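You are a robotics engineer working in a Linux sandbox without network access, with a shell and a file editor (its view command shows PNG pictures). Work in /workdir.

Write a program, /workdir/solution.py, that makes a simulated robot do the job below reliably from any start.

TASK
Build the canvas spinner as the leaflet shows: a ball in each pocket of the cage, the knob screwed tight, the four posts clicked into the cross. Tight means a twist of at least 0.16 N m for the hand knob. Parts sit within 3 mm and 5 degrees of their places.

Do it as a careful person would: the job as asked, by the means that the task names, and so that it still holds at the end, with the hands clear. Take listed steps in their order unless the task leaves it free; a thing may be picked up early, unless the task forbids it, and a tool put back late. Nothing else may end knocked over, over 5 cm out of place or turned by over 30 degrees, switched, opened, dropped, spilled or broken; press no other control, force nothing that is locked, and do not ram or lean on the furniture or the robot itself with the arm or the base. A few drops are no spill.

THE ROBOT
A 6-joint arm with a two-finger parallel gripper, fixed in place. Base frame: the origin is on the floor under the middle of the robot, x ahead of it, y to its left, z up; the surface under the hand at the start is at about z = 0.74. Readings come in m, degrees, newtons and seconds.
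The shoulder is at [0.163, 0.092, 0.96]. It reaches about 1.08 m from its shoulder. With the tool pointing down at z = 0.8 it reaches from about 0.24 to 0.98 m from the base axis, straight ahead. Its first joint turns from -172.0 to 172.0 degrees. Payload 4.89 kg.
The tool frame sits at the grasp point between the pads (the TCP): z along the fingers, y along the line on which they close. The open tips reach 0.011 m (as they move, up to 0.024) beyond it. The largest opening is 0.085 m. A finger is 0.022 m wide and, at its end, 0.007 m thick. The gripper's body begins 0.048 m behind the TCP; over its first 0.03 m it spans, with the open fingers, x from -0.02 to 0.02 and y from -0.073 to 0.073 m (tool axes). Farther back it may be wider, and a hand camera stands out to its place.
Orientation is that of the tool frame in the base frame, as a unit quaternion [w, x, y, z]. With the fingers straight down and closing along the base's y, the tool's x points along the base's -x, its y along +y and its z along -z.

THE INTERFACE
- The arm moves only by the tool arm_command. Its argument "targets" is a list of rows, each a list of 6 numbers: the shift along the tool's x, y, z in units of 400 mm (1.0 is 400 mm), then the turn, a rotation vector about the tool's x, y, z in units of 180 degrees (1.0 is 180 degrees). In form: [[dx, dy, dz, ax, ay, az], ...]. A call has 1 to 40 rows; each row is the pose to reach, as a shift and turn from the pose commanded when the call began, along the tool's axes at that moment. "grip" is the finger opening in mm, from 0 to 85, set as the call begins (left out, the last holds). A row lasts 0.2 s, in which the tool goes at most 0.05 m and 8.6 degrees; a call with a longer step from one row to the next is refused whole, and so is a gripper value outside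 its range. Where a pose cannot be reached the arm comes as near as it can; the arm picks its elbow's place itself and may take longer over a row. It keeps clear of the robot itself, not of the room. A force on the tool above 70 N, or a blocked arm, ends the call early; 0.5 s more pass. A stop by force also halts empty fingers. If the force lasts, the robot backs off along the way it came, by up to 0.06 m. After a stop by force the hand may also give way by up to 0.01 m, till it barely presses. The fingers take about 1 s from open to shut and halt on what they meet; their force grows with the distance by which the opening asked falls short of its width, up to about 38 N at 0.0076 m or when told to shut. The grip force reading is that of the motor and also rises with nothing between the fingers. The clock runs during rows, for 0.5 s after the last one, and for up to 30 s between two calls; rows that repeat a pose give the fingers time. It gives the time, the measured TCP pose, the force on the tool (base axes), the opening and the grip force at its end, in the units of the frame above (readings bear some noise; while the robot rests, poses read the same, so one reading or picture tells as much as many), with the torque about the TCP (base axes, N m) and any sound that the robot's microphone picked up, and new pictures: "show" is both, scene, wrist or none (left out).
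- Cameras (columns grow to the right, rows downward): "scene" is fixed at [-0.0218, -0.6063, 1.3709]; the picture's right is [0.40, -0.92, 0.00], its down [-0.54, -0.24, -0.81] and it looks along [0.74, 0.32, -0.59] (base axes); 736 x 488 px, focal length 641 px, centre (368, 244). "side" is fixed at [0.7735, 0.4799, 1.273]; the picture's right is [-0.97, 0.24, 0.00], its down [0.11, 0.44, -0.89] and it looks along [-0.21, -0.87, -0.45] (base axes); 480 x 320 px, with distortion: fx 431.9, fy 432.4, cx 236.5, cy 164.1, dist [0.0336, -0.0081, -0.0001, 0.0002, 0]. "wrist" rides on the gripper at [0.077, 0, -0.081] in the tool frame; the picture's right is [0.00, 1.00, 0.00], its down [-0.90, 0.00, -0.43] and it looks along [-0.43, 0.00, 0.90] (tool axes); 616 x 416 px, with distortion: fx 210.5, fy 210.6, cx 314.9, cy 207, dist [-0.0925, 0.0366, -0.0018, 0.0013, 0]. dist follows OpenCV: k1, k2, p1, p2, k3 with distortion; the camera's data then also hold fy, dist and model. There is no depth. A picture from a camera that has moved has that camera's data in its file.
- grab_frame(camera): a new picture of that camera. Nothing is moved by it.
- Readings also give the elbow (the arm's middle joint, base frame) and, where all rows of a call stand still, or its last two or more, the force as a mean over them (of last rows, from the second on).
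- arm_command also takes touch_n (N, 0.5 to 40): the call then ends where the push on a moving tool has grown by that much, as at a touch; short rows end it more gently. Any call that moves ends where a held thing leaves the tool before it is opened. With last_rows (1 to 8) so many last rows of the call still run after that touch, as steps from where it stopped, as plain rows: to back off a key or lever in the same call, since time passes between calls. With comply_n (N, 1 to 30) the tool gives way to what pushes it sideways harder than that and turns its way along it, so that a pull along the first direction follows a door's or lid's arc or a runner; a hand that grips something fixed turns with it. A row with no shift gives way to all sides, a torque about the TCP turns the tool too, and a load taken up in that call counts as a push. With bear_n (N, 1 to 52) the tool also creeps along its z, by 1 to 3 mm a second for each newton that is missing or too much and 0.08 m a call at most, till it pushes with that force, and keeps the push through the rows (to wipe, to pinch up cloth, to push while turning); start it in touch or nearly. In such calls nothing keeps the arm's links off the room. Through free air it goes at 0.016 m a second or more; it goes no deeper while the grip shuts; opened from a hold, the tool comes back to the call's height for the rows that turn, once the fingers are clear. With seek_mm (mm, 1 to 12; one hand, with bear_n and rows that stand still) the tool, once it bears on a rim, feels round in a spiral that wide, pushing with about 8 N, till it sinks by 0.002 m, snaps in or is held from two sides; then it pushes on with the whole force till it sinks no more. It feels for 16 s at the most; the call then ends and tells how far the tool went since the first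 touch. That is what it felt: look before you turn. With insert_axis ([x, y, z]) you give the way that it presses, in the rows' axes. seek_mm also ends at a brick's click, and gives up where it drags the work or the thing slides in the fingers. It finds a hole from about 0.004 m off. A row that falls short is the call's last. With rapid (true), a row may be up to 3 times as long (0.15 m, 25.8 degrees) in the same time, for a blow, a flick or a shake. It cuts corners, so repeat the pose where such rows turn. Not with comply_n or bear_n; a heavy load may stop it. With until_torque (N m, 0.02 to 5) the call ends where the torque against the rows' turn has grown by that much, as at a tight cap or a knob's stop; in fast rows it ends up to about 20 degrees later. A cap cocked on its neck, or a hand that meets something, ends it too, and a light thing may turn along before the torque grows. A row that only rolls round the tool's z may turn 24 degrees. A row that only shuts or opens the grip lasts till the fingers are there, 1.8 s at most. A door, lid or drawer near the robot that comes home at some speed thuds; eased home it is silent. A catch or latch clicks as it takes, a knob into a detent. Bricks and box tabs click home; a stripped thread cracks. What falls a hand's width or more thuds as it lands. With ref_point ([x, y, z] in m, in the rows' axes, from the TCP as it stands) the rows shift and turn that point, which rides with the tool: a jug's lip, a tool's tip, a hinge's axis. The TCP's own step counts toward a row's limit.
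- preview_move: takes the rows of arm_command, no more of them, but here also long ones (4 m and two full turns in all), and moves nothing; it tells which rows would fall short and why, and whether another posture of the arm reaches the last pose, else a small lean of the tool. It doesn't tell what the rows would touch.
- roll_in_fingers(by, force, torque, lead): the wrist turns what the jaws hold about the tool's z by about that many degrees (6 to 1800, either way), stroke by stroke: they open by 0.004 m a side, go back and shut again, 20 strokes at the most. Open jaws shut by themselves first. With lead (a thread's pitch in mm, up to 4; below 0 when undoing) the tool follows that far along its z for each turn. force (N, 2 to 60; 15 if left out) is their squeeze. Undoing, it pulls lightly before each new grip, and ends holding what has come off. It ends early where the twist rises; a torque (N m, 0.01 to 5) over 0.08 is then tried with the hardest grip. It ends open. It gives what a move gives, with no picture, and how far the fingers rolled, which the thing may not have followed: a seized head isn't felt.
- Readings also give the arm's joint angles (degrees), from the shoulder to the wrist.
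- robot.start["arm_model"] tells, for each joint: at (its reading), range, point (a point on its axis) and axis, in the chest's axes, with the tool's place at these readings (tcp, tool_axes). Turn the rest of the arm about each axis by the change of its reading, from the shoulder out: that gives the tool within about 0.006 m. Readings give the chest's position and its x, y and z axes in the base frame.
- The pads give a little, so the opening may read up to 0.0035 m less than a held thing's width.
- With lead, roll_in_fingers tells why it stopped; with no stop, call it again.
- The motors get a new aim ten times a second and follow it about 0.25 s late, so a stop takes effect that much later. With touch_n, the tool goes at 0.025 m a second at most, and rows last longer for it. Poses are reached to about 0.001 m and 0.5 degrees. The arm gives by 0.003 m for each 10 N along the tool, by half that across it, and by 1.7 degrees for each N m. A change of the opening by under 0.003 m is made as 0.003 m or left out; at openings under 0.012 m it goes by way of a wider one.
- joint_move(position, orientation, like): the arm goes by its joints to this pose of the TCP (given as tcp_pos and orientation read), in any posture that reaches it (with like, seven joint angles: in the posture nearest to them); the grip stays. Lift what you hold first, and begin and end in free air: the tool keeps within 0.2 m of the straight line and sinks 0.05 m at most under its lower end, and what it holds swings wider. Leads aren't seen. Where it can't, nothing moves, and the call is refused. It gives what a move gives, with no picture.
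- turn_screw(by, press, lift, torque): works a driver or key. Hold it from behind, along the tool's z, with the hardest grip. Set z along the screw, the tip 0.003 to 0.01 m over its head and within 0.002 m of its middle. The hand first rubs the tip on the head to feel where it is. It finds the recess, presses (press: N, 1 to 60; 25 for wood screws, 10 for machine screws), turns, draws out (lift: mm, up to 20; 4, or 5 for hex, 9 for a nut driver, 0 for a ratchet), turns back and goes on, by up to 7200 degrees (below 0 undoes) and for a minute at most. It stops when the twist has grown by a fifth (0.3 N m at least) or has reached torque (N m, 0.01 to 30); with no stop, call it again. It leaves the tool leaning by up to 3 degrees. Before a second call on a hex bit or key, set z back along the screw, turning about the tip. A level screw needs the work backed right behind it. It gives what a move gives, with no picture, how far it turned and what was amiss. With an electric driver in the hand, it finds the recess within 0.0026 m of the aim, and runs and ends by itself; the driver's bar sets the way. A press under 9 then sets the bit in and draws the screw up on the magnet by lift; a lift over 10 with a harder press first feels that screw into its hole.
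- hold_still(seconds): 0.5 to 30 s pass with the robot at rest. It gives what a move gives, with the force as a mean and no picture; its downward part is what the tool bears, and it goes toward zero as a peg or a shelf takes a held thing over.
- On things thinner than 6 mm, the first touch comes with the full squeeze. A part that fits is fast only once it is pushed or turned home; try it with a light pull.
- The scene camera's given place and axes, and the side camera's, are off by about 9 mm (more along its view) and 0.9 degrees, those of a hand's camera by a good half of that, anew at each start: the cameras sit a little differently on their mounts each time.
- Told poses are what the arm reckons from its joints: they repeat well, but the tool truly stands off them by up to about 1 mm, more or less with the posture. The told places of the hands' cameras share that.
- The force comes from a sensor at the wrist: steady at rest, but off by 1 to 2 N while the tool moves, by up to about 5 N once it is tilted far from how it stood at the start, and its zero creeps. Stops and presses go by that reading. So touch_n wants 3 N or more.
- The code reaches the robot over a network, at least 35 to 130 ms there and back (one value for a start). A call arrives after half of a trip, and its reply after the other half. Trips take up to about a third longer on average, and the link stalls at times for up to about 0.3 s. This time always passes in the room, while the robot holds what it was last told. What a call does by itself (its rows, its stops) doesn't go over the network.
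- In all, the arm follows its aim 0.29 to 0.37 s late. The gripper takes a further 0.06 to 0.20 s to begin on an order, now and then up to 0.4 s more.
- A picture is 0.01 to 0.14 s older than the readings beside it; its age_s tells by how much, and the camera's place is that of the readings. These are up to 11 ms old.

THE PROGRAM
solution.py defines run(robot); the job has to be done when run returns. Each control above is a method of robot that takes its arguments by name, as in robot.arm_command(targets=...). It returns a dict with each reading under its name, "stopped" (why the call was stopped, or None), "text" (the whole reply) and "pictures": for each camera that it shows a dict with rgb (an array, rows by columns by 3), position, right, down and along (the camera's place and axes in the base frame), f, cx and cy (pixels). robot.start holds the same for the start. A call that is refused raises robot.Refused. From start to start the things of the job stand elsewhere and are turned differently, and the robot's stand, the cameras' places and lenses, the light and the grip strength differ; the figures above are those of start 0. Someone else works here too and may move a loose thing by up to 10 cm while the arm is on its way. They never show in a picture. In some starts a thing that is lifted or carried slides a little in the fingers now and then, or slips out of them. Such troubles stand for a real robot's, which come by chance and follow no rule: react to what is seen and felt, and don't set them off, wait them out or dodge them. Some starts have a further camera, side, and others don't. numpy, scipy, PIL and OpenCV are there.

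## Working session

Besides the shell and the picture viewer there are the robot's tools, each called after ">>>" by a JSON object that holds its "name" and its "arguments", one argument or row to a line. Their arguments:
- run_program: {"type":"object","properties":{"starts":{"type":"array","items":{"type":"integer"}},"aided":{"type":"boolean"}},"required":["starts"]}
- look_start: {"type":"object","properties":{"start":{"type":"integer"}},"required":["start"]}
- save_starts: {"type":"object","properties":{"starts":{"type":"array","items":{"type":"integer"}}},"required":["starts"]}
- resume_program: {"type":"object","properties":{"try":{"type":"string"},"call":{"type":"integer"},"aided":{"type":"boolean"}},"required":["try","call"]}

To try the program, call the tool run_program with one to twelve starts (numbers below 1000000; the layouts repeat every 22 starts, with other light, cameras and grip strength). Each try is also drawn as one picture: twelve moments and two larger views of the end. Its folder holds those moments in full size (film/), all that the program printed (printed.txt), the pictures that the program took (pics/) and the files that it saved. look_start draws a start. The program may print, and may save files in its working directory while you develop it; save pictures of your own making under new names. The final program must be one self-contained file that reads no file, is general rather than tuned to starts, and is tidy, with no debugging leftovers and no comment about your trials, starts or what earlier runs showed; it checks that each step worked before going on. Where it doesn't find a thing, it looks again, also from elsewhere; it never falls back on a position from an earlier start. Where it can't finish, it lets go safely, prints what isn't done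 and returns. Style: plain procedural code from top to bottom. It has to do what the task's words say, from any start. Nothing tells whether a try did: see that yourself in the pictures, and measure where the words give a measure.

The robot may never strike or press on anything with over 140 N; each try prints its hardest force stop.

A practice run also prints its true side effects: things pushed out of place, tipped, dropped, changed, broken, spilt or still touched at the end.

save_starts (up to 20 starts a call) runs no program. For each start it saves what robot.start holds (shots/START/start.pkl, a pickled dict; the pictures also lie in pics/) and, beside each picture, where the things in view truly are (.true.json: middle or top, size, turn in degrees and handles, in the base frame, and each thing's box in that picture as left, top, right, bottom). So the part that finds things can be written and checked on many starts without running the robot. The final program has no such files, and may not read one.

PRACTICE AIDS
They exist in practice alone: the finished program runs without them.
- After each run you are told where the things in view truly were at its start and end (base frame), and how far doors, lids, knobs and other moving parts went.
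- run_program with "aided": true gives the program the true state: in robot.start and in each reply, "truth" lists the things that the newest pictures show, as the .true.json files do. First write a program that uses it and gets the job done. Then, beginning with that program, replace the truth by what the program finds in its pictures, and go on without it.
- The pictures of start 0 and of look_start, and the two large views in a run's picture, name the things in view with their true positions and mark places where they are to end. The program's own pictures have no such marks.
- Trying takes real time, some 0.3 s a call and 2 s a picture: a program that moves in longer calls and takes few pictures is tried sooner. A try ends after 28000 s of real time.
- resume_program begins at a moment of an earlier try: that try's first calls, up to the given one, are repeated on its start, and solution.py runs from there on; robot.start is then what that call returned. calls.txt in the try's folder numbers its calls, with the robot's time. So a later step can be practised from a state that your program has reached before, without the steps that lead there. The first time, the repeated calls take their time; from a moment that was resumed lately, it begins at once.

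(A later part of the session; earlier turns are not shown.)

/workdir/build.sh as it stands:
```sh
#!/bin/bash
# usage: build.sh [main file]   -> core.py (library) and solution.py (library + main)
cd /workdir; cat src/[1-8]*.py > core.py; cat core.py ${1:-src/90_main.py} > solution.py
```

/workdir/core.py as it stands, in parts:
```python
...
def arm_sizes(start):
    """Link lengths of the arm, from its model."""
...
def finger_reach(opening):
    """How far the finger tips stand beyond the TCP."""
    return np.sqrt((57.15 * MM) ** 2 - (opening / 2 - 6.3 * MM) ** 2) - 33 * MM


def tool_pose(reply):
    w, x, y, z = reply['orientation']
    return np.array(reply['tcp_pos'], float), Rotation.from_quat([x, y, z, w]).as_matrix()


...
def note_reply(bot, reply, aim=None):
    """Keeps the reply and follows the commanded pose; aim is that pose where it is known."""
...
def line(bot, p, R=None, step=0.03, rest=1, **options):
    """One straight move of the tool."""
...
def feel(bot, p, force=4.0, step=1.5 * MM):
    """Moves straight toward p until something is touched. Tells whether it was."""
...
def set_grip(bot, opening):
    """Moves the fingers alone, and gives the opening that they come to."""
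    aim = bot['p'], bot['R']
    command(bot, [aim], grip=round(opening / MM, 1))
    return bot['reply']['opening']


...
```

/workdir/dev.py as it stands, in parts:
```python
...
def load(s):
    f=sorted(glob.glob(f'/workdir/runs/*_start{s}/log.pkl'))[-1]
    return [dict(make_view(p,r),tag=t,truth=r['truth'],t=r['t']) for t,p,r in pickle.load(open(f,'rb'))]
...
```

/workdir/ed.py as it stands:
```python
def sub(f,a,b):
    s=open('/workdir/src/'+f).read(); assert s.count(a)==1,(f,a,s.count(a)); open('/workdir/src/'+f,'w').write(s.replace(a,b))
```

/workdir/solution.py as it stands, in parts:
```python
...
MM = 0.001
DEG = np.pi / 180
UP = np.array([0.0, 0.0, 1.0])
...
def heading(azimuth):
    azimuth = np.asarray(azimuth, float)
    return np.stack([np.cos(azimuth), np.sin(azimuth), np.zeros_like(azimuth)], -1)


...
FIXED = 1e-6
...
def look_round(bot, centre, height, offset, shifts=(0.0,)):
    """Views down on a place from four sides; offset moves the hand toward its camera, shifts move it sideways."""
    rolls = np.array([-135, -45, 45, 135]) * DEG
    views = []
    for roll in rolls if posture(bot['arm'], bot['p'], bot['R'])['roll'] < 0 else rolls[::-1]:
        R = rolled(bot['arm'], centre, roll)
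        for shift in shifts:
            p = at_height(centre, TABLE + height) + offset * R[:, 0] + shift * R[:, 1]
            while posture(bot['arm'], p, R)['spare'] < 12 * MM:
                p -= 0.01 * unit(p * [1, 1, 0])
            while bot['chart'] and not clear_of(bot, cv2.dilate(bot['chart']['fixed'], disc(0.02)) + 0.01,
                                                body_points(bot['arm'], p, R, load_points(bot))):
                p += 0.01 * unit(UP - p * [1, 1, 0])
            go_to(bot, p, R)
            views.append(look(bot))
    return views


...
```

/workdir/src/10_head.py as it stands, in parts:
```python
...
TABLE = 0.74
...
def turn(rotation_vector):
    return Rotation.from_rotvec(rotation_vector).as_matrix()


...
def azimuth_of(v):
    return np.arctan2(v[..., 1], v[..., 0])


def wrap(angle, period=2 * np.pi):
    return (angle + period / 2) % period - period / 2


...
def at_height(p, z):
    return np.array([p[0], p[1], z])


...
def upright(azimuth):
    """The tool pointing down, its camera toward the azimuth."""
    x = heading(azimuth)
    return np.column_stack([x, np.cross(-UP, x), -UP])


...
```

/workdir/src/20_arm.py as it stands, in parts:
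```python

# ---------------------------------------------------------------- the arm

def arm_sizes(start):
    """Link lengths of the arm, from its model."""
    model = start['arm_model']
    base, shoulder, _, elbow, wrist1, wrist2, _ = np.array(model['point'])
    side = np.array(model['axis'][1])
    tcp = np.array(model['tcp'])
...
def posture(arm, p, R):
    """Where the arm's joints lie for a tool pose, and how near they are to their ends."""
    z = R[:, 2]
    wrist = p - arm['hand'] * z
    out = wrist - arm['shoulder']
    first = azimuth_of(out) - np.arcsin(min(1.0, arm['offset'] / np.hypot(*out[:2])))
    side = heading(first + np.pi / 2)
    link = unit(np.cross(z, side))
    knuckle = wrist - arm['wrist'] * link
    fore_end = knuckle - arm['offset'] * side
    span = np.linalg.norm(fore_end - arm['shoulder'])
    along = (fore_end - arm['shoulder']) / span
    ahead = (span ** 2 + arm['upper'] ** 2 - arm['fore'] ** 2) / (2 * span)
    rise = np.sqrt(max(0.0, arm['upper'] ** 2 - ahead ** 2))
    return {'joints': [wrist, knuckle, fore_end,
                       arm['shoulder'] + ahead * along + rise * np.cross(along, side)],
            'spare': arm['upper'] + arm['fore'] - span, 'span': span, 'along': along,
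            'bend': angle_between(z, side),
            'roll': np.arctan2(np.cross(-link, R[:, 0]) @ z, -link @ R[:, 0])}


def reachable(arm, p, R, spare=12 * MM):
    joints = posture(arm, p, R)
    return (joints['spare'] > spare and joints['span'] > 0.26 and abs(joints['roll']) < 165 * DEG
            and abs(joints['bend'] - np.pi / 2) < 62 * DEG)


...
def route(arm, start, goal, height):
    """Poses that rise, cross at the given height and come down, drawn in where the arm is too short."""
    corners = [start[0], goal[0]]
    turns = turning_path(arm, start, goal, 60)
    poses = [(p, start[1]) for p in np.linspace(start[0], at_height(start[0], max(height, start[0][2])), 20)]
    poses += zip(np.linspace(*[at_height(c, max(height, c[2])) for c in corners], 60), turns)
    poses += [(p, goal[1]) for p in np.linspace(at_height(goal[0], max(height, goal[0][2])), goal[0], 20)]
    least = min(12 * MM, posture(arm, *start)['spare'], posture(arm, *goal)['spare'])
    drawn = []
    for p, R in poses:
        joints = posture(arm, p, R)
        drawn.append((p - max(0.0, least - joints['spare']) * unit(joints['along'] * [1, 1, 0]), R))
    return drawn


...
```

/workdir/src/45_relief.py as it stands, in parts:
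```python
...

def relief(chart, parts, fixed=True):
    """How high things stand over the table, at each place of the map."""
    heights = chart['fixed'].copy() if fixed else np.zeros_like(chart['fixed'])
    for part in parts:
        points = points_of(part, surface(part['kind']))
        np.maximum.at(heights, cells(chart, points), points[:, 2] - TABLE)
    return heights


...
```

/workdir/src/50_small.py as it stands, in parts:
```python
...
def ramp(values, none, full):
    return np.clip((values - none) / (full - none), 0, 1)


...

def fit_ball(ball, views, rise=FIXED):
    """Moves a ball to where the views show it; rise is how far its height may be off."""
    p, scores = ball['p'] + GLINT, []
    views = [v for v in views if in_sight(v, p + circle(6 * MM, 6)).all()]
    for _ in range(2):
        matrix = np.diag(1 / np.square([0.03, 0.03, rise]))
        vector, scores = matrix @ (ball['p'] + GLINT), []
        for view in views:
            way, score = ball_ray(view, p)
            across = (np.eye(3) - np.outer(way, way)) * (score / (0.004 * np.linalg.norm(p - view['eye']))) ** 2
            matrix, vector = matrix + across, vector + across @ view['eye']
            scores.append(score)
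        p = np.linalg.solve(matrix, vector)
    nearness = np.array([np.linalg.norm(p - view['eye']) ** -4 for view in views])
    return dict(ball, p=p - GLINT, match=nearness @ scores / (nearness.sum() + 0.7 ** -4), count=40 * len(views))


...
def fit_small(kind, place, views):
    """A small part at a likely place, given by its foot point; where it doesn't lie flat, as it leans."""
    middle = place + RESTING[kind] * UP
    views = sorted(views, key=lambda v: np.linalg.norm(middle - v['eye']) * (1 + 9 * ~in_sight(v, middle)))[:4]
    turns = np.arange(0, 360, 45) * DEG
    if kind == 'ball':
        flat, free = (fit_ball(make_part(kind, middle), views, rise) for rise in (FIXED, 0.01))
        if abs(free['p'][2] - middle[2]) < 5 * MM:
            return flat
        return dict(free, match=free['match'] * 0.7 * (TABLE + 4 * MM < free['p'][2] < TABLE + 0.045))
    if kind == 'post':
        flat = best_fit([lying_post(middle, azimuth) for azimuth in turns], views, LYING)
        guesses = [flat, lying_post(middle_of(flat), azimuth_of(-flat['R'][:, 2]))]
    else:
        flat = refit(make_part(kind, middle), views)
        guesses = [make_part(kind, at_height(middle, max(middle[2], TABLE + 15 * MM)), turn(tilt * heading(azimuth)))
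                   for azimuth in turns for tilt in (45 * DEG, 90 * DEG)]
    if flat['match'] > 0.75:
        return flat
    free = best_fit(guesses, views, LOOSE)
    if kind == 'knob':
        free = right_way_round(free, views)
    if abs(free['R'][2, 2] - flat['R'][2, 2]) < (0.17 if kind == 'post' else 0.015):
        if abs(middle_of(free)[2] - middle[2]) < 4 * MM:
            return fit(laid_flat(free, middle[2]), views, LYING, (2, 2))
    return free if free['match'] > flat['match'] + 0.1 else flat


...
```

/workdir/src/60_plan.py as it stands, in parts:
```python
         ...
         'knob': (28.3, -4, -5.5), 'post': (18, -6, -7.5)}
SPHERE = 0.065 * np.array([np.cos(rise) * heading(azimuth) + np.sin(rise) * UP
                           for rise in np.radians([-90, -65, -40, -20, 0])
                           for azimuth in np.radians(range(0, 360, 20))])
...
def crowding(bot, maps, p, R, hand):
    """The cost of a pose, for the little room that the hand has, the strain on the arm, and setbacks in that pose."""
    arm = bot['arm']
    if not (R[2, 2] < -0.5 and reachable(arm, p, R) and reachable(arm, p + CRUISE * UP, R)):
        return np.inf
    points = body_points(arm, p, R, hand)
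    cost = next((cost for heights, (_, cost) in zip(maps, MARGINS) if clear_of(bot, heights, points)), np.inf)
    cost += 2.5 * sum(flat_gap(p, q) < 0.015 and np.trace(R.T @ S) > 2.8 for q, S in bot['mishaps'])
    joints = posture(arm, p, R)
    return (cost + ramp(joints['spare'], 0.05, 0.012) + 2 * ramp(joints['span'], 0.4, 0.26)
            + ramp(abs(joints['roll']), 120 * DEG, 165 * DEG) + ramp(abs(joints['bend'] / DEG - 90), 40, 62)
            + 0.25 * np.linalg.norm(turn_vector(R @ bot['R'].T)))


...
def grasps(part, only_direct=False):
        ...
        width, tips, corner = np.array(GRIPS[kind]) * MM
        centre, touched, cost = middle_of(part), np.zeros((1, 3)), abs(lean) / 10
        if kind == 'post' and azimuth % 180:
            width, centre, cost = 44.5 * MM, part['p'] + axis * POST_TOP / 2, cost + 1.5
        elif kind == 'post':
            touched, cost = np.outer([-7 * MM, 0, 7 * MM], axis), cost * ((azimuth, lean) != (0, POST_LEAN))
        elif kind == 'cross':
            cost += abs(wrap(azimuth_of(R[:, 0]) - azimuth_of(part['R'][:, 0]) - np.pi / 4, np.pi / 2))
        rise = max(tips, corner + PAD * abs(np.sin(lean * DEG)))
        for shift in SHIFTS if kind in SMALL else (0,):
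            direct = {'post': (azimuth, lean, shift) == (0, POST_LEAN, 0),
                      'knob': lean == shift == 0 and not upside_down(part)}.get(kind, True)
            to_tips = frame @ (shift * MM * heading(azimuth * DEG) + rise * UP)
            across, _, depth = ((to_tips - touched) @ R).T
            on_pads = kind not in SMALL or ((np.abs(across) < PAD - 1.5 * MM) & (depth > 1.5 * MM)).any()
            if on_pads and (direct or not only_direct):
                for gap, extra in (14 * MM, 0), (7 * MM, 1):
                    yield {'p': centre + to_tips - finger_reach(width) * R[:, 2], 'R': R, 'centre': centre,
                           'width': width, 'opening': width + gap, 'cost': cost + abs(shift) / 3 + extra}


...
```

```bash
cd /workdir && python - <<'E'
from ed import sub
import re,glob
sub('45_relief.py',"def relief(chart, parts, fixed=True):","def relief(chart, parts):")
sub('45_relief.py',"heights = chart['fixed'].copy() if fixed else np.zeros_like(chart['fixed'])","heights = chart['fixed'].copy()")
sub('20_arm.py',"def reachable(arm, p, R, spare=12 * MM):","def reachable(arm, p, R):")
sub('20_arm.py',"joints['spare'] > spare and","joints['spare'] > SPARE and")
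sub('20_arm.py',"least = min(12 * MM,","least = min(SPARE,")
sub('20_arm.py',"# ---------------------------------------------------------------- the arm\n\n","# ---------------------------------------------------------------- the arm\n\n# The arm stays this much short of being stretched straight.\nSPARE = 12 * MM\n\n\n")
sub('60_plan.py',"ramp(joints['spare'], 0.05, 0.012)","ramp(joints['spare'], 0.05, SPARE)")
sub('60_plan.py',"['spare'] < 12 * MM:","['spare'] < SPARE:")
sub('20_arm.py',"    rise = np.sqrt(max","    above = np.sqrt(max")
sub('20_arm.py',"ahead * along + rise * np.cross","ahead * along + above * np.cross")
sub('50_small.py',"def fit_ball(ball, views, rise=FIXED):","def fit_ball(ball, views, spread=FIXED):")
sub('50_small.py',"show it; rise is how far","show it; spread is how far")
sub('50_small.py',"[0.03, 0.03, rise]","[0.03, 0.03, spread]")
sub('50_small.py',"views, rise) for rise in (FIXED, 0.01))","views, spread) for spread in (FIXED, 0.01))")
sub('60_plan.py',"        rise = max(tips,","        height = max(tips,")
sub('60_plan.py',"heading(azimuth * DEG) + rise * UP)","heading(azimuth * DEG) + height * UP)")
sub('60_plan.py',"""np.cos(rise) * heading(azimuth) + np.sin(rise) * UP
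                           for rise in""","""np.cos(slope) * heading(azimuth) + np.sin(slope) * UP
                           for slope in""")
for f in sorted(glob.glob('src/[2-8]*.py')):
    s=open(f).read(); open(f,'w').write('\n\n'+s.lstrip('\n'))
s=open('src/90_main.py').read()
open('src/90_main.py','w').write('\n\n# ---------------------------------------------------------------- the job\n\n'+s.lstrip('\n'))
E
./build.sh; python lint.py; python -c "import solution; print('ok')"; grep -c "" solution.py; python - <<'E'
import re
s=open('/workdir/solution.py').read()
print('\n\n\n\n' in s, [s[m.start()-2:m.start()+1]=='\n\n\n' for m in re.finditer(r'\n# -{20,}',s)])
E
cp solution.py final_candidate_1.py
```

```text
unused top ['run']
posture shadows {'rise'}
fit_ball shadows {'rise'}
fit_small shadows {'rise'}
grasps shadows {'rise'}
long []
ok
1822
False [True, False, False, True, False, False, False, True, True, True, True, True]
Traceback (most recent call last):
  File "<stdin>", line 10, in <module>
  File "/workdir/ed.py", line 2, in sub
    s=open('/workdir/src/'+f).read(); assert s.count(a)==1,(f,a,s.count(a)); open('/workdir/src/'+f,'w').write(s.replace(a,b))
                                             ^^^^^^^^^^^^^
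AssertionError: ('60_plan.py', "['spare'] < 12 * MM:", 0)
```

```bash
cd /workdir && grep -n "12 \* MM" src/60_plan.py src/70_track.py src/20_arm.py | cut -c1-150; python - <<'E'
from ed import sub
import re,glob
f=[f for f in glob.glob('src/*.py') if "['spare'] < 12 * MM:" in open(f).read()][0][4:]
sub(f,"['spare'] < 12 * MM:","['spare'] < SPARE:")
sub('20_arm.py',"    rise = np.sqrt(max","    above = np.sqrt(max")
sub('20_arm.py',"ahead * along + rise * np.cross","ahead * along + above * np.cross")
sub('50_small.py',"def fit_ball(ball, views, rise=FIXED):","def fit_ball(ball, views, spread=FIXED):")
sub('50_small.py',"show it; rise is how far","show it; spread is how far")
sub('50_small.py',"[0.03, 0.03, rise]","[0.03, 0.03, spread]")
sub('50_small.py',"views, rise) for rise in (FIXED, 0.01))","views, spread) for spread in (FIXED, 0.01))")
sub('60_plan.py',"        rise = max(tips,","        height = max(tips,")
sub('60_plan.py',"heading(azimuth * DEG) + rise * UP)","heading(azimuth * DEG) + height * UP)")
sub('60_plan.py',"""np.cos(rise) * heading(azimuth) + np.sin(rise) * UP
                           for rise in""","""np.cos(slope) * heading(azimuth) + np.sin(slope) * UP
                           for slope in""")
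for f in sorted(glob.glob('src/[2-8]*.py')):
    s=open(f).read(); open(f,'w').write('\n\n'+s.lstrip('\n'))
s=open('src/90_main.py').read()
open('src/90_main.py','w').write('\n\n# ---------------------------------------------------------------- the job\n\n'+s.lstrip('\n'))
E
./build.sh; python lint.py; python -c "import solution; print('ok')"; grep -c "" solution.py; python - <<'E'
import re
s=open('/workdir/solution.py').read()
print('\n\n\n\n' in s, [s[m.start()-2:m.start()+1]=='\n\n\n' for m in re.finditer(r'\n# -{20,}',s)])
E
cp solution.py final_candidate_1.py
```

```text
src/60_plan.py:284:    for azimuth, length in itertools.product(azimuths, (6 * MM, 12 * MM, 18 * MM)):
src/70_track.py:53:            while posture(bot['arm'], p, R)['spare'] < 12 * MM:
src/20_arm.py:5:SPARE = 12 * MM
unused top ['run']
long []
ok
1829
False [True, True, True, True, True, True, True, True, True, True, True, True, True]
```

>>> {"name": "run_program", "arguments": {
  "starts": [308,309,310,311,312,313,314,315,316,317,318],
  "aided": false
}}

```text
start 308: the program ran to its end; ended at 846 s after 323 calls; force stops 0; side effects: none; picture: runs/024_start308/film.png
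truly, at the start (base frame, m): spinner foot middle [0.681, -0.345, 0.778], turned -113.0 degrees; ball cage middle [0.922, -0.317, 0.748], turned -129.0 degrees; spinner cross middle [0.765, -0.185, 0.752], turned -90.0 degrees; steel ball middle [0.407, -0.414, 0.749], turned -74.0 degrees; steel ball middle [0.629, -0.466, 0.749], turned -134.0 degrees; steel ball middle [0.705, -0.6, 0.749], turned 42.0 degrees; steel ball middle [0.579, -0.649, 0.749], turned 75.0 degrees; steel ball middle [0.805, -0.415, 0.749], turned -137.0 degrees; hand knob middle [0.726, -0.521, 0.747], turned 150.0 degrees; canvas post middle [0.552, -0.42, 0.749], turned 141.0 degrees; canvas post middle [0.473, -0.518, 0.749], turned 48.0 degrees; canvas post middle [0.485, -0.337, 0.749], turned 57.0 degrees; canvas post middle [0.566, -0.239, 0.749], turned -121.0 degrees
truly, at the end (base frame, m): spinner foot middle [0.681, -0.345, 0.778], turned -113.0 degrees; ball cage middle [0.681, -0.345, 0.77], turned -132.0 degrees; spinner cross middle [0.681, -0.345, 0.793], turned -60.0 degrees; steel ball middle [0.712, -0.372, 0.771], turned -42.0 degrees; steel ball middle [0.717, -0.325, 0.771], turned -135.0 degrees; steel ball middle [0.673, -0.306, 0.771], turned 39.0 degrees; steel ball middle [0.639, -0.341, 0.771], turned 53.0 degrees; steel ball middle [0.666, -0.382, 0.771], turned -101.0 degrees; hand knob middle [0.681, -0.345, 0.813], turned 143.0 degrees; canvas post middle [0.606, -0.388, 0.808], turned -114.0 degrees; canvas post middle [0.638, -0.271, 0.808], turned 39.0 degrees; canvas post middle [0.756, -0.302, 0.808], turned 90.0 degrees; canvas post middle [0.724, -0.42, 0.808], turned -120.0 degrees; parts board middle [0.546, -0.503, 0.746], turned -135.0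 degrees; spinner leaflet middle [0.897, -0.616, 0.873], turned -135.0 degrees; blue cloth middle [0.515, -0.711, 0.757], its own corners [[0.54, -0.722, 0.741], [0.493, -0.828, 0.763], [0.559, -0.695, 0.767], [0.554, -0.596, 0.742]], 31% lying open
The spinner is built.

start 309: the program ran to its end; ended at 1034 s after 383 calls; force stops 0; side effects: none; picture: runs/024_start309/film.png
truly, at the start (base frame, m): spinner foot middle [0.052, 0.794, 0.778], turned -40.0 degrees; ball cage middle [-0.126, 0.686, 0.748], turned 71.0 degrees; spinner cross middle [0.006, 0.509, 0.752], turned 144.0 degrees; steel ball middle [0.117, 0.906, 0.762], turned -48.0 degrees; steel ball middle [0.158, 0.709, 0.749], turned 105.0 degrees; steel ball middle [0.24, 0.693, 0.749], turned 35.0 degrees; steel ball middle [0.202, 0.65, 0.749], turned -27.0 degrees; steel ball middle [0.39, 0.759, 0.749], turned 9.0 degrees; hand knob middle [0.165, 0.621, 0.747], turned 6.0 degrees; canvas post middle [0.329, 0.72, 0.749], turned -79.0 degrees; canvas post middle [-0.004, 0.909, 0.749], turned 171.0 degrees; canvas post middle [0.089, 0.977, 0.749], turned -87.0 degrees; canvas post middle [0.425, 0.806, 0.749], turned 143.0 degrees; date stamp middle [-0.339, 0.509, 0.948], turned 45.0 degrees; label card middle [-0.247, 0.346, 0.911], turned 45.0 degrees; top sink unit drawer middle [-0.371, 0.373, 0.788], slid to 0.0 (shut 0.0, open 0.475)
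truly, at the end (base frame, m): spinner foot middle [0.052, 0.794, 0.778], turned -40.0 degrees; ball cage middle [0.052, 0.794, 0.77], turned 69.0 degrees; spinner cross middle [0.052, 0.793, 0.793], turned 151.0 degrees; steel ball middle [0.054, 0.835, 0.771], turned -81.0 degrees; steel ball middle [0.027, 0.763, 0.771], turned 66.0 degrees; steel ball middle [0.091, 0.804, 0.771], turned 65.0 degrees; steel ball middle [0.074, 0.76, 0.771], turned -84.0 degrees; steel ball middle [0.013, 0.809, 0.771], turned 3.0 degrees; hand knob middle [0.052, 0.794, 0.813], turned 8.0 degrees; canvas post middle [0.093, 0.869, 0.808], turned -14.0 degrees; canvas post middle [-0.024, 0.835, 0.808], turned -173.0 degrees; canvas post middle [0.127, 0.752, 0.808], turned -8.0 degrees; canvas post middle [0.01, 0.718, 0.808], turned -50.0 degrees; parts board middle [0.218, 0.853, 0.746], turned 50.0 degrees; spinner leaflet middle [-0.145, 0.966, 0.873], turned 45.0 degrees; blue cloth middle [0.263, 1.065, 0.757], its own corners [[0.238, 1.076, 0.741], [0.284, 1.181, 0.763], [0.218, 1.049, 0.767], [0.224, 0.95, 0.742]], 31% lying open
truly, parts that move: top sink unit drawer slides from 0 (shut) to 475 (open) mm: 0 at the start, 0 to 0 on the way, 0 at the end
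Setback: the arm was stopped on its way: stopped in row 4: the held thing left the tool; the commanded pose is now the measured one
Setback: the post has moved
Setback: the post slipped out of the fingers
The spinner is built.

start 310: the program ran to its end; ended at 856 s after 329 calls; force stops 0; side effects: none; picture: runs/024_start310/film.png
truly, at the start (base frame, m): spinner foot middle [0.534, 0.328, 0.778], turned -89.0 degrees; ball cage middle [0.289, 0.517, 0.748], turned 94.0 degrees; spinner cross middle [0.339, 0.302, 0.752], turned 178.0 degrees; steel ball middle [0.386, 0.539, 0.749], turned -152.0 degrees; steel ball middle [0.577, 0.651, 0.749], turned -140.0 degrees; steel ball middle [0.641, 0.277, 0.749], turned 69.0 degrees; steel ball middle [0.461, 0.586, 0.749], turned 28.0 degrees; steel ball middle [0.356, 0.625, 0.749], turned -56.0 degrees; hand knob middle [0.58, 0.583, 0.747], turned 29.0 degrees; canvas post middle [0.577, 0.474, 0.749], turned 169.0 degrees; canvas post middle [0.723, 0.264, 0.749], turned -130.0 degrees; canvas post middle [0.471, 0.505, 0.749], turned -54.0 degrees; canvas post middle [0.494, 0.439, 0.749], turned 83.0 degrees; parts board middle [0.67, 0.442, 0.746], turned 0.0 degrees; yellow t-shirt middle [0.862, 0.367, 0.762], its own corners (two of the hem, then the upper outer ends) [[0.811, 0.343, 0.743], [0.866, 0.373, 0.742], [0.894, 0.305, 0.741], [0.818, 0.482, 0.741]], the middle of its top edge [0.907, 0.402, 0.742], 22% lying open
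truly, at the end (base frame, m): spinner foot middle [0.534, 0.328, 0.778], turned -89.0 degrees; ball cage middle [0.535, 0.328, 0.77], turned 84.0 degrees; spinner cross middle [0.534, 0.328, 0.793], turned 135.0 degrees; steel ball middle [0.527, 0.367, 0.771], turned 175.0 degrees; steel ball middle [0.57, 0.347, 0.771], turned 174.0 degrees; steel ball middle [0.519, 0.291, 0.771], turned 31.0 degrees; steel ball middle [0.565, 0.3, 0.771], turned 16.0 degrees; steel ball middle [0.495, 0.333, 0.771], turned -91.0 degrees; hand knob middle [0.534, 0.328, 0.813], turned 14.0 degrees; canvas post middle [0.473, 0.388, 0.808], turned 89.0 degrees; canvas post middle [0.594, 0.389, 0.808], turned 100.0 degrees; canvas post middle [0.474, 0.266, 0.808], turned -52.0 degrees; canvas post middle [0.595, 0.267, 0.808], turned -45.0 degrees; parts board middle [0.67, 0.442, 0.746], turned 0.0 degrees; yellow t-shirt middle [0.862, 0.367, 0.762], its own corners (two of the hem, then the upper outer ends) [[0.811, 0.343, 0.743], [0.866, 0.373, 0.742], [0.894, 0.305, 0.741], [0.818, 0.482, 0.741]], the middle of its top edge [0.907, 0.402, 0.742], 22% lying open; blue cloth middle [0.839, 0.567, 0.757], its own corners [[0.829, 0.592, 0.741], [0.937, 0.634, 0.763], [0.796, 0.587, 0.767], [0.73, 0.513, 0.742]], 31% lying open
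Setback: the knob has moved
The spinner is built.

start 311: the program ran to its end; ended at 989 s after 367 calls; force stops 0; side effects: none; picture: runs/024_start311/film.png
truly, at the start (base frame, m): spinner foot middle [0.624, 0.439, 0.778], turned -3.0 degrees; ball cage middle [0.407, 0.607, 0.748], turned 16.0 degrees; spinner cross middle [0.381, 0.368, 0.752], turned 44.0 degrees; steel ball middle [0.635, 0.323, 0.749], turned -155.0 degrees; steel ball middle [0.567, 0.271, 0.749], turned -92.0 degrees; steel ball middle [0.772, 0.585, 0.749], turned 127.0 degrees; steel ball middle [0.614, 0.551, 0.749], turned -37.0 degrees; steel ball middle [0.736, 0.29, 0.749], turned 152.0 degrees; hand knob middle [0.749, 0.649, 0.747], turned 67.0 degrees; canvas post middle [0.532, 0.611, 0.749], turned -125.0 degrees; canvas post middle [0.618, 0.601, 0.749], turned -71.0 degrees; canvas post middle [0.66, 0.259, 0.749], turned 8.0 degrees; canvas post middle [0.681, 0.595, 0.749], turned 72.0 degrees
truly, at the end (base frame, m): spinner foot middle [0.624, 0.439, 0.778], turned -3.0 degrees; ball cage middle [0.624, 0.439, 0.77], turned -3.0 degrees; spinner cross middle [0.624, 0.439, 0.793], turned 74.0 degrees; steel ball middle [0.646, 0.406, 0.771], turned -167.0 degrees; steel ball middle [0.664, 0.448, 0.771], turned -123.0 degrees; steel ball middle [0.587, 0.452, 0.771], turned 17.0 degrees; steel ball middle [0.627, 0.478, 0.771], turned -71.0 degrees; steel ball middle [0.6, 0.408, 0.771], turned 113.0 degrees; hand knob middle [0.624, 0.439, 0.813], turned 76.0 degrees; canvas post middle [0.601, 0.356, 0.808], turned -46.0 degrees; canvas post middle [0.542, 0.463, 0.808], turned 96.0 degrees; canvas post middle [0.707,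 0.415, 0.808], turned -56.0 degrees; canvas post middle [0.648, 0.522, 0.808], turned 127.0 degrees; parts board middle [0.77, 0.442, 0.746], turned 0.0 degrees; yellow t-shirt middle [0.962, 0.367, 0.762], its own corners (two of the hem, then the upper outer ends) [[0.911, 0.344, 0.743], [0.966, 0.373, 0.742], [0.994, 0.305, 0.741], [0.918, 0.482, 0.741]], the middle of its top edge [1.007, 0.402, 0.742], 22% lying open; blue cloth middle [0.939, 0.567, 0.757], its own corners [[0.929, 0.593, 0.741], [1.037, 0.634, 0.763], [0.896, 0.587, 0.767], [0.83, 0.513, 0.742]], 31% lying open
Setback: the cross has moved
The spinner is built.

start 312: the program ran to its end; ended at 884 s after 339 calls; force stops 0; side effects: none; picture: runs/024_start312/film.png
truly, at the start (base frame, m): spinner foot middle [0.22, 0.695, 0.778], turned 1.0 degrees; ball cage middle [0.035, 0.839, 0.748], turned 2.0 degrees; spinner cross middle [0.04, 0.622, 0.752], turned 45.0 degrees; steel ball middle [0.268, 0.572, 0.749], turned 42.0 degrees; steel ball middle [0.372, 0.523, 0.749], turned -33.0 degrees; steel ball middle [0.339, 0.761, 0.749], turned 157.0 degrees; steel ball middle [0.148, 0.813, 0.749], turned 113.0 degrees; steel ball middle [0.197, 0.843, 0.749], turned 163.0 degrees; hand knob middle [0.481, 0.661, 0.755], turned -33.0 degrees; canvas post middle [0.341, 0.594, 0.749], turned 18.0 degrees; canvas post middle [0.473, 0.528, 0.749], turned -104.0 degrees; canvas post middle [0.286, 0.826, 0.749], turned 4.0 degrees; canvas post middle [0.127, 0.871, 0.749], turned 60.0 degrees; label card middle [-0.28, 0.67, 0.911], turned 0.0 degrees
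truly, at the end (base frame, m): spinner foot middle [0.22, 0.695, 0.778], turned 1.0 degrees; ball cage middle [0.22, 0.696, 0.77], turned -4.0 degrees; spinner cross middle [0.22, 0.696, 0.793], turned 104.0 degrees; steel ball middle [0.259, 0.705, 0.771], turned 12.0 degrees; steel ball middle [0.193, 0.665, 0.771], turned -72.0 degrees; steel ball middle [0.222, 0.735, 0.771], turned 123.0 degrees; steel ball middle [0.241, 0.662, 0.771], turned 70.0 degrees; steel ball middle [0.182, 0.71, 0.771], turned 141.0 degrees; hand knob middle [0.22, 0.695, 0.813], turned 10.0 degrees; canvas post middle [0.303, 0.716, 0.808], turned -1.0 degrees; canvas post middle [0.24, 0.612, 0.808], turned 6.0 degrees; canvas post middle [0.136, 0.675, 0.808], turned 125.0 degrees; canvas post middle [0.2, 0.779, 0.808], turned 8.0 degrees; parts board middle [0.428, 0.697, 0.746], turned 0.0 degrees; spinner leaflet middle [0.23, 1.036, 0.873], turned 0.0 degrees; blue cloth middle [0.589, 0.817, 0.757], its own corners [[0.579, 0.843, 0.741], [0.687, 0.884, 0.763], [0.546, 0.837, 0.767], [0.48, 0.763, 0.742]], 31% lying open
The spinner is built.

start 313: the program ran to its end; ended at 828 s after 310 calls; force stops 0; side effects: none; picture: runs/024_start313/film.png
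truly, at the start (base frame, m): spinner foot middle [0.488, 0.418, 0.778], turned 10.0 degrees; ball cage middle [0.363, 0.607, 0.748], turned 10.0 degrees; spinner cross middle [0.29, 0.372, 0.752], turned 45.0 degrees; steel ball middle [0.468, 0.246, 0.749], turned -99.0 degrees; steel ball middle [0.629, 0.454, 0.762], turned 66.0 degrees; steel ball middle [0.695, 0.596, 0.749], turned 1.0 degrees; steel ball middle [0.636, 0.38, 0.762], turned 159.0 degrees; steel ball middle [0.534, 0.256, 0.749], turned 88.0 degrees; hand knob middle [0.534, 0.628, 0.747], turned -112.0 degrees; canvas post middle [0.677, 0.274, 0.749], turned 160.0 degrees; canvas post middle [0.621, 0.627, 0.749], turned -88.0 degrees; canvas post middle [0.548, 0.557, 0.749], turned 82.0 degrees; canvas post middle [0.488, 0.561, 0.749], turned 160.0 degrees; parts board middle [0.67, 0.442, 0.746], turned 0.0 degrees; yellow t-shirt middle [0.862, 0.367, 0.762], its own corners (two of the hem, then the upper outer ends) [[0.811, 0.344, 0.743], [0.866, 0.373, 0.742], [0.894, 0.305, 0.741], [0.818, 0.482, 0.741]], the middle of its top edge [0.907, 0.402, 0.742], 22% lying open; blue cloth middle [0.839, 0.567, 0.757], its own corners [[0.829, 0.593, 0.741], [0.937, 0.634, 0.763], [0.796, 0.587, 0.767], [0.73, 0.513, 0.742]], 31% lying open
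truly, at the end (base frame, m): spinner foot middle [0.488, 0.418, 0.778], turned 10.0 degrees; ball cage middle [0.487, 0.418, 0.77], turned -18.0 degrees; spinner cross middle [0.488, 0.418, 0.793], turned 47.0 degrees; steel ball middle [0.528, 0.418, 0.771], turned -129.0 degrees; steel ball middle [0.5, 0.383, 0.771], turned 42.0 degrees; steel ball middle [0.455, 0.396, 0.771], turned -38.0 degrees; steel ball middle [0.455, 0.441, 0.771], turned 168.0 degrees; steel ball middle [0.498, 0.457, 0.771], turned 56.0 degrees; hand knob middle [0.488, 0.418, 0.813], turned -108.0 degrees; canvas post middle [0.55, 0.359, 0.808], turned -20.0 degrees; canvas post middle [0.429, 0.355, 0.808], turned -43.0 degrees; canvas post middle [0.547, 0.48, 0.808], turned 97.0 degrees; canvas post middle [0.425, 0.477, 0.808], turned 107.0 degrees; parts board middle [0.67, 0.442, 0.746], turned 0.0 degrees; yellow t-shirt middle [0.862, 0.367, 0.762], its own corners (two of the hem, then the upper outer ends) [[0.811, 0.344, 0.743], [0.866, 0.373, 0.742], [0.894, 0.305, 0.741], [0.818, 0.482, 0.741]], the middle of its top edge [0.907, 0.402, 0.742], 22% lying open; spinner leaflet middle [0.482, 0.784, 0.873], turned 0.0 degrees
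The spinner is built.

start 314: the program ran to its end; ended at 899 s after 330 calls; force stops 0; side effects: none; picture: runs/024_start314/film.png
truly, at the start (base frame, m): spinner foot middle [0.168, 0.723, 0.778], turned 45.0 degrees; ball cage middle [-0.096, 0.673, 0.748], turned -149.0 degrees; spinner cross middle [0.055, 0.549, 0.752], turned 140.0 degrees; steel ball middle [0.313, 0.891, 0.762], turned 150.0 degrees; steel ball middle [0.082, 0.87, 0.749], turned 65.0 degrees; steel ball middle [0.064, 0.92, 0.749], turned 2.0 degrees; steel ball middle [0.12, 0.835, 0.749], turned -38.0 degrees; steel ball middle [0.101, 0.949, 0.749], turned -98.0 degrees; hand knob middle [0.179, 0.876, 0.747], turned -1.0 degrees; canvas post middle [0.471, 0.782, 0.749], turned 124.0 degrees; canvas post middle [0.3, 0.661, 0.749], turned -23.0 degrees; canvas post middle [0.227, 0.834, 0.749], turned -128.0 degrees; canvas post middle [0.373, 0.688, 0.749], turned -29.0 degrees
truly, at the end (base frame, m): spinner foot middle [0.168, 0.723, 0.778], turned 45.0 degrees; ball cage middle [0.167, 0.723, 0.77], turned -177.0 degrees; spinner cross middle [0.167, 0.723, 0.793], turned 16.0 degrees; steel ball middle [0.17, 0.683, 0.771], turned 154.0 degrees; steel ball middle [0.143, 0.755, 0.771], turned 29.0 degrees; steel ball middle [0.13, 0.709, 0.771], turned 72.0 degrees; steel ball middle [0.207, 0.713, 0.771], turned -53.0 degrees; steel ball middle [0.189, 0.757, 0.771], turned -163.0 degrees; hand knob middle [0.168, 0.723, 0.813], turned 2.0 degrees; canvas post middle [0.144, 0.805, 0.808], turned 9.0 degrees; canvas post middle [0.25, 0.746, 0.808], turned 9.0 degrees; canvas post middle [0.191, 0.64, 0.808], turned -10.0 degrees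; canvas post middle [0.085, 0.699, 0.808], turned 142.0 degrees; parts board middle [0.3, 0.869, 0.746], turned 44.0 degrees; spinner leaflet middle [-0.075, 0.966, 0.873], turned 45.0 degrees; yellow t-shirt middle [0.491, 0.94, 0.762], its own corners (two of the hem, then the upper outer ends) [[0.472, 0.888, 0.743], [0.49, 0.947, 0.742], [0.558, 0.919, 0.741], [0.379, 0.99, 0.741]], the middle of its top edge [0.498, 0.997, 0.742], 22% lying open
truly, parts that move: top sink unit drawer slides from 0 (shut) to 475 (open) mm: 0 at the start, 0 to 0 on the way, 0 at the end
The spinner is built.

start 315: the program ran to its end; ended at 929 s after 346 calls; force stops 0; side effects: none; picture: runs/024_start315/film.png
truly, at the start (base frame, m): spinner foot middle [0.559, 0.451, 0.778], turned -5.0 degrees; ball cage middle [0.369, 0.599, 0.748], turned -26.0 degrees; spinner cross middle [0.39, 0.372, 0.752], turned 45.0 degrees; steel ball middle [0.618, 0.315, 0.749], turned 124.0 degrees; steel ball middle [0.791, 0.629, 0.749], turned -30.0 degrees; steel ball middle [0.817, 0.296, 0.749], turned 157.0 degrees; steel ball middle [0.549, 0.612, 0.749], turned 38.0 degrees; steel ball middle [0.685, 0.465, 0.749], turned 88.0 degrees; hand knob middle [0.745, 0.273, 0.747], turned -3.0 degrees; canvas post middle [0.688, 0.408, 0.749], turned 178.0 degrees; canvas post middle [0.633, 0.63, 0.749], turned 63.0 degrees; canvas post middle [0.661, 0.571, 0.749], turned 145.0 degrees; canvas post middle [0.712, 0.619, 0.749], turned -1.0 degrees; date stamp middle [0.12, 0.6, 0.948], turned 0.0 degrees; label card middle [0.07, 0.42, 0.911], turned 0.0 degrees; top sink unit drawer middle [0.002, 0.526, 0.788], slid to 0.0 (shut 0.0, open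 0.475)
truly, at the end (base frame, m): spinner foot middle [0.559, 0.451, 0.778], turned -5.0 degrees; ball cage middle [0.559, 0.451, 0.77], turned -46.0 degrees; spinner cross middle [0.559, 0.451, 0.793], turned -17.0 degrees; steel ball middle [0.542, 0.487, 0.771], turned 103.0 degrees; steel ball middle [0.521, 0.446, 0.771], turned -68.0 degrees; steel ball middle [0.592, 0.433, 0.771], turned -142.0 degrees; steel ball middle [0.588, 0.479, 0.771], turned 6.0 degrees; steel ball middle [0.553, 0.412, 0.771], turned 49.0 degrees; hand knob middle [0.559, 0.451, 0.813], turned 3.0 degrees; canvas post middle [0.477, 0.476, 0.808], turned 113.0 degrees; canvas post middle [0.585, 0.533, 0.808], turned 124.0 degrees; canvas post middle [0.534, 0.369, 0.808], turned -39.0 degrees; canvas post middle [0.641, 0.425, 0.808], turned -24.0 degrees; parts board middle [0.777, 0.431, 0.746], turned 1.0 degrees; spinner leaflet middle [0.58, 0.786, 0.873], turned 0.0 degrees; yellow t-shirt middle [0.962, 0.367, 0.762], its own corners (two of the hem, then the upper outer ends) [[0.911, 0.343, 0.743], [0.966, 0.373, 0.742], [0.994, 0.305, 0.741], [0.918, 0.482, 0.741]], the middle of its top edge [1.007, 0.402, 0.742], 22% lying open
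truly, parts that move: top sink unit drawer slides from 0 (shut) to 475 (open) mm: 0 at the start, 0 to 0 on the way, 0 at the end
The spinner is built.

start 316: the program ran to its end; ended at 862 s after 319 calls; force stops 0; side effects: none; picture: runs/024_start316/film.png
truly, at the start (base frame, m): spinner foot middle [0.461, 0.403, 0.778], turned 5.0 degrees; ball cage middle [0.291, 0.576, 0.748], turned 0.0 degrees; spinner cross middle [0.29, 0.372, 0.752], turned 45.0 degrees; steel ball middle [0.495, 0.551, 0.749], turned -110.0 degrees; steel ball middle [0.535, 0.528, 0.749], turned -177.0 degrees; steel ball middle [0.605, 0.512, 0.749], turned 95.0 degrees; steel ball middle [0.614, 0.305, 0.749], turned -70.0 degrees; steel ball middle [0.667, 0.353, 0.762], turned 103.0 degrees; hand knob middle [0.698, 0.636, 0.747], turned -26.0 degrees; canvas post middle [0.673, 0.277, 0.749], turned 47.0 degrees; canvas post middle [0.549, 0.62, 0.749], turned 144.0 degrees; canvas post middle [0.423, 0.62, 0.749], turned 176.0 degrees; canvas post middle [0.479, 0.622, 0.749], turned -14.0 degrees; label card middle [-0.03, 0.42, 0.911], turned 0.0 degrees; parts board middle [0.678, 0.459, 0.746], turned 0.0 degrees
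truly, at the end (base frame, m): spinner foot middle [0.461, 0.403, 0.778], turned 5.0 degrees; ball cage middle [0.462, 0.403, 0.77], turned -18.0 degrees; spinner cross middle [0.461, 0.402, 0.793], turned 76.0 degrees; steel ball middle [0.43, 0.427, 0.771], turned -116.0 degrees; steel ball middle [0.474, 0.365, 0.771], turned 143.0 degrees; steel ball middle [0.502, 0.403, 0.771], turned 81.0 degrees; steel ball middle [0.43, 0.379, 0.771], turned -109.0 degrees; steel ball middle [0.474, 0.441, 0.771], turned 70.0 degrees; hand knob middle [0.461, 0.403, 0.813], turned -14.0 degrees; canvas post middle [0.482, 0.486, 0.808], turned 93.0 degrees; canvas post middle [0.44, 0.319, 0.808], turned -36.0 degrees; canvas post middle [0.377, 0.423, 0.808], turned 106.0 degrees; canvas post middle [0.544, 0.381, 0.808], turned -30.0 degrees; parts board middle [0.678, 0.459, 0.746], turned 0.0 degrees; spinner leaflet middle [0.48, 0.786, 0.873], turned 0.0 degrees; blue cloth middle [0.839, 0.567, 0.757], its own corners [[0.829, 0.592, 0.741], [0.937, 0.634, 0.763], [0.796, 0.587, 0.767], [0.73, 0.513, 0.742]], 31% lying open
The spinner is built.

start 317: the program ran to its end; ended at 914 s after 333 calls; force stops 0; side effects: none; picture: runs/024_start317/film.png
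truly, at the start (base frame, m): spinner foot middle [0.555, 0.496, 0.778], turned -2.0 degrees; ball cage middle [0.348, 0.641, 0.748], turned 2.0 degrees; spinner cross middle [0.34, 0.422, 0.752], turned 45.0 degrees; steel ball middle [0.508, 0.671, 0.749], turned 124.0 degrees; steel ball middle [0.664, 0.666, 0.749], turned 124.0 degrees; steel ball middle [0.598, 0.417, 0.749], turned 38.0 degrees; steel ball middle [0.804, 0.318, 0.749], turned -153.0 degrees; steel ball middle [0.464, 0.612, 0.749], turned -109.0 degrees; hand knob middle [0.528, 0.378, 0.747], turned 14.0 degrees; canvas post middle [0.718, 0.31, 0.749], turned -105.0 degrees; canvas post middle [0.753, 0.663, 0.749], turned 142.0 degrees; canvas post middle [0.61, 0.339, 0.749], turned 78.0 degrees; canvas post middle [0.565, 0.665, 0.749], turned -2.0 degrees
truly, at the end (base frame, m): spinner foot middle [0.555, 0.496, 0.778], turned -2.0 degrees; ball cage middle [0.555, 0.496, 0.77], turned -2.0 degrees; spinner cross middle [0.555, 0.496, 0.793], turned 45.0 degrees; steel ball middle [0.556, 0.536, 0.771], turned 136.0 degrees; steel ball middle [0.593, 0.507, 0.771], turned 96.0 degrees; steel ball middle [0.519, 0.509, 0.771], turned 105.0 degrees; steel ball middle [0.53, 0.465, 0.771], turned -176.0 degrees; steel ball middle [0.577, 0.463, 0.771], turned -104.0 degrees; hand knob middle [0.555, 0.496, 0.813], turned 19.0 degrees; canvas post middle [0.494, 0.435, 0.808], turned -40.0 degrees; canvas post middle [0.494, 0.557, 0.808], turned 127.0 degrees; canvas post middle [0.616, 0.435, 0.808], turned -21.0 degrees; canvas post middle [0.616, 0.557, 0.808], turned -54.0 degrees; parts board middle [0.72, 0.492, 0.746], turned 0.0 degrees; spinner leaflet middle [0.529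, 0.819, 0.873], turned 0.0 degrees; yellow t-shirt middle [0.912, 0.417, 0.762], its own corners (two of the hem, then the upper outer ends) [[0.861, 0.394, 0.743], [0.916, 0.423, 0.742], [0.944, 0.355, 0.741], [0.868, 0.532, 0.741]], the middle of its top edge [0.957, 0.452, 0.742], 22% lying open
The spinner is built.

start 318: the program ran to its end; ended at 927 s after 347 calls; force stops 0; side effects: none; picture: runs/024_start318/film.png
truly, at the start (base frame, m): spinner foot middle [0.062, 0.617, 0.778], turned 45.0 degrees; ball cage middle [-0.175, 0.599, 0.748], turned 44.0 degrees; spinner cross middle [-0.023, 0.433, 0.752], turned 90.0 degrees; steel ball middle [0.079, 0.771, 0.749], turned 45.0 degrees; steel ball middle [0.026, 0.873, 0.749], turned -143.0 degrees; steel ball middle [0.017, 0.721, 0.749], turned 136.0 degrees; steel ball middle [0.03, 0.788, 0.749], turned -137.0 degrees; steel ball middle [0.083, 0.841, 0.749], turned 47.0 degrees; hand knob middle [0.265, 0.556, 0.747], turned -10.0 degrees; canvas post middle [0.187, 0.502, 0.749], turned -17.0 degrees; canvas post middle [0.114, 0.925, 0.749], turned -3.0 degrees; canvas post middle [0.223, 0.622, 0.749], turned -177.0 degrees; canvas post middle [0.145, 0.528, 0.749], turned 109.0 degrees
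truly, at the end (base frame, m): spinner foot middle [0.062, 0.617, 0.778], turned 45.0 degrees; ball cage middle [0.062, 0.617, 0.77], turned 28.0 degrees; spinner cross middle [0.063, 0.617, 0.793], turned 91.0 degrees; steel ball middle [0.09, 0.647, 0.771], turned 47.0 degrees; steel ball middle [0.044, 0.652, 0.771], turned -160.0 degrees; steel ball middle [0.023, 0.61, 0.771], turned 102.0 degrees; steel ball middle [0.099, 0.601, 0.771], turned -179.0 degrees; steel ball middle [0.057, 0.576, 0.771], turned 174.0 degrees; hand knob middle [0.062, 0.617, 0.813], turned -13.0 degrees; canvas post middle [0.149, 0.617, 0.808], turned -75.0 degrees; canvas post middle [-0.023, 0.616, 0.808], turned 159.0 degrees; canvas post middle [0.064, 0.531, 0.808], turned 9.0 degrees; canvas post middle [0.062, 0.703, 0.808], turned 39.0 degrees; parts board middle [0.197, 0.751, 0.746], turned 45.0 degrees; spinner leaflet middle [-0.181, 0.86, 0.873], turned 45.0 degrees; yellow t-shirt middle [0.385, 0.833, 0.762], its own corners (two of the hem, then the upper outer ends) [[0.366, 0.781, 0.743], [0.384, 0.84, 0.742], [0.452, 0.813, 0.741], [0.273, 0.884, 0.741]], the middle of its top edge [0.393, 0.89, 0.742], 22% lying open
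Setback: the post has moved
The spinner is built.
```

View /workdir/runs/024_start309/film.png

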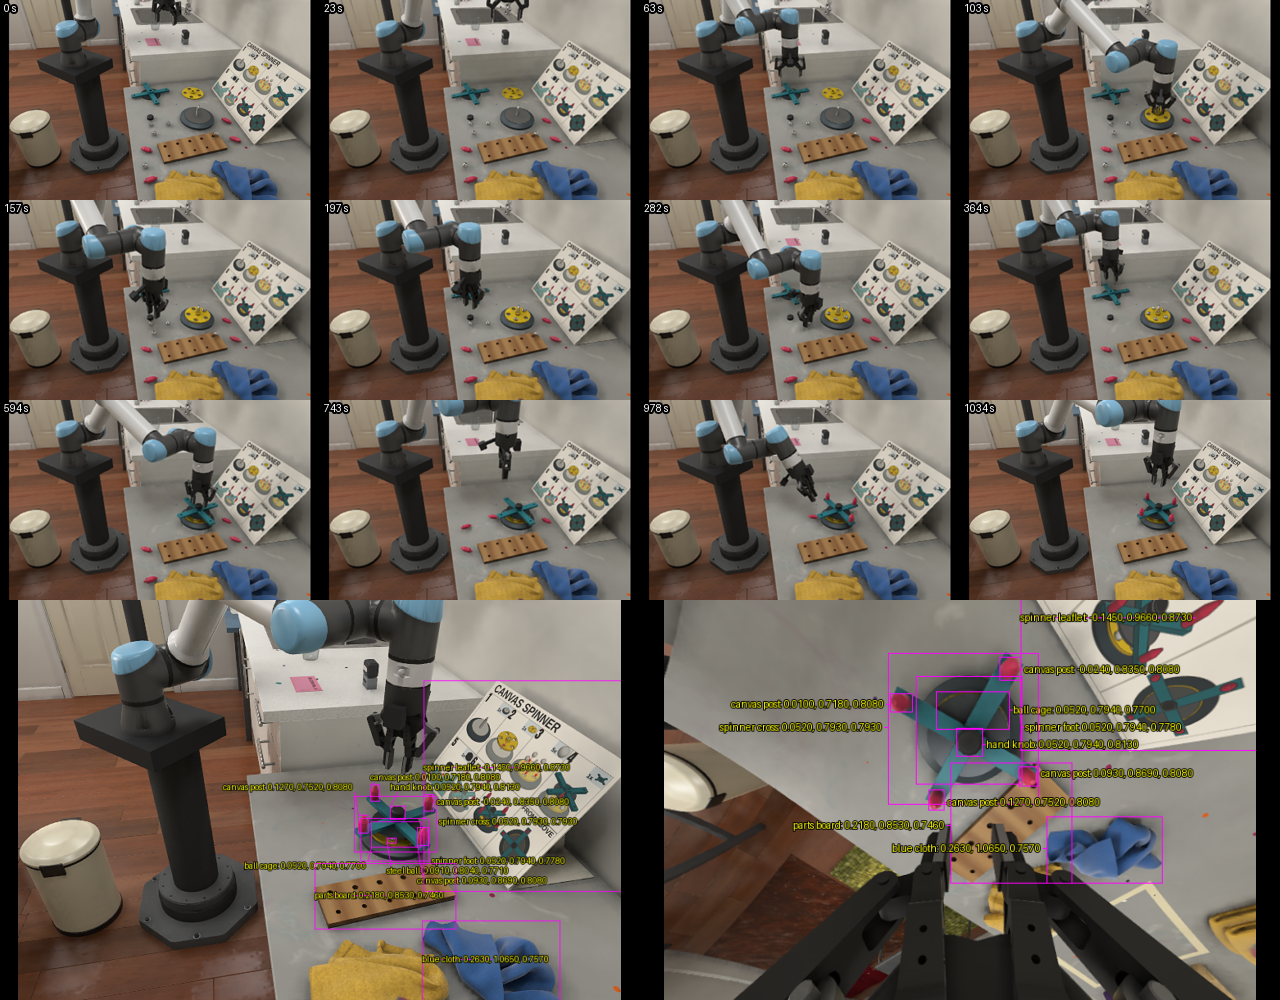

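```bash
cd /workdir && ls runs/024_start309 && ls runs/024_start309/pics | head -5 && grep -v "arm_command$" runs/024_start309/calls.txt | head -20; tail -2 runs/024_start309/calls.txt; for s in 308 311 313; do tail -1 runs/024_start$s/calls.txt; done
```

```text
calls.txt
film
film.png
pics
printed.txt
solution.py
000_scene.json
000_scene.png
000_side.json
000_side.png
000_wrist.json
192 487.4 s roll_in_fingers
193 540.3 s roll_in_fingers
194 593.5 s roll_in_fingers
195 606.6 s roll_in_fingers
382 1031.8 s arm_command
383 1033.7 s arm_command
323 845.7 s arm_command
367 988.5 s arm_command
310 828.4 s arm_command
```

```bash
cd /workdir && cat > x7.py <<'E'
import pickle
def run(robot):
    st=pickle.load(open('/workdir/shots/4/start.pkl','rb'))
    bot={'robot':robot,'arm':arm_sizes(st),'sounds':[],'held':None,'parts':[]}; note_reply(bot,robot.start)
    r=line(bot,bot['p'],rest=2,show='both',grip=44)
    for t in r['truth']:
        if t['name'] in('canvas post','hand knob','spinner cross','ball cage'): print(t['name'],'tilt',t['tilt'],end='; ')
    k=np.array([t for t in r['truth'] if t['name']=='hand knob'][0]['centre'])
    c=[t for t in r['truth'] if t['name']=='spinner cross'][0]['yaw']*DEG
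    az=azimuth_of(bot['R'][:,0]); az+=wrap(c+np.pi/4-az,np.pi/2)
    line(bot,at_height(k,bot['p'][2]),upright(az)); print(feel(bot,at_height(k,TABLE+72*MM+finger_reach(.028)),step=4*MM))
    def rep(tag):
        r=line(bot,bot['p'],rest=2,show='wrist'); y={t['name']:t.get('yaw') for t in r['truth']}
        print(tag,'Mz %.3f'%r['moment'][2],'az %.1f'%(azimuth_of(tool_pose(r)[1][:,0])/DEG),y.get('hand knob'),y.get('spinner foot'),r['opening'],r.get('heard') or '')
    rep('open'); set_grip(bot,0); rep('shut')
    for k in range(8):
        line(bot,bot['p'],turn(-UP*1.0*DEG)@bot['R']); rep(k)
    set_grip(bot,.044); line(bot,bot['p']+.1*UP)
E
./build.sh x7.py; python - <<'E'
import cv2
im=cv2.imread('/workdir/runs/024_start309/pics/000_scene.png'); print(im.shape)
import glob
f=sorted(glob.glob('/workdir/runs/024_start309/film/*')); print(f[-3:]); a=cv2.imread(f[0]); print(a.shape)
h,w=a.shape[:2]; cv2.imwrite('/workdir/v/a.png',cv2.resize(a[int(.17*h):int(.78*h),int(.66*w):],None,fx=3,fy=3,interpolation=cv2.INTER_CUBIC))
E
```

```text
(488, 736, 3)
['/workdir/runs/024_start309/film/09_743s.png', '/workdir/runs/024_start309/film/10_978s.png', '/workdir/runs/024_start309/film/11_1034s.png']
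(400, 640, 3)
```

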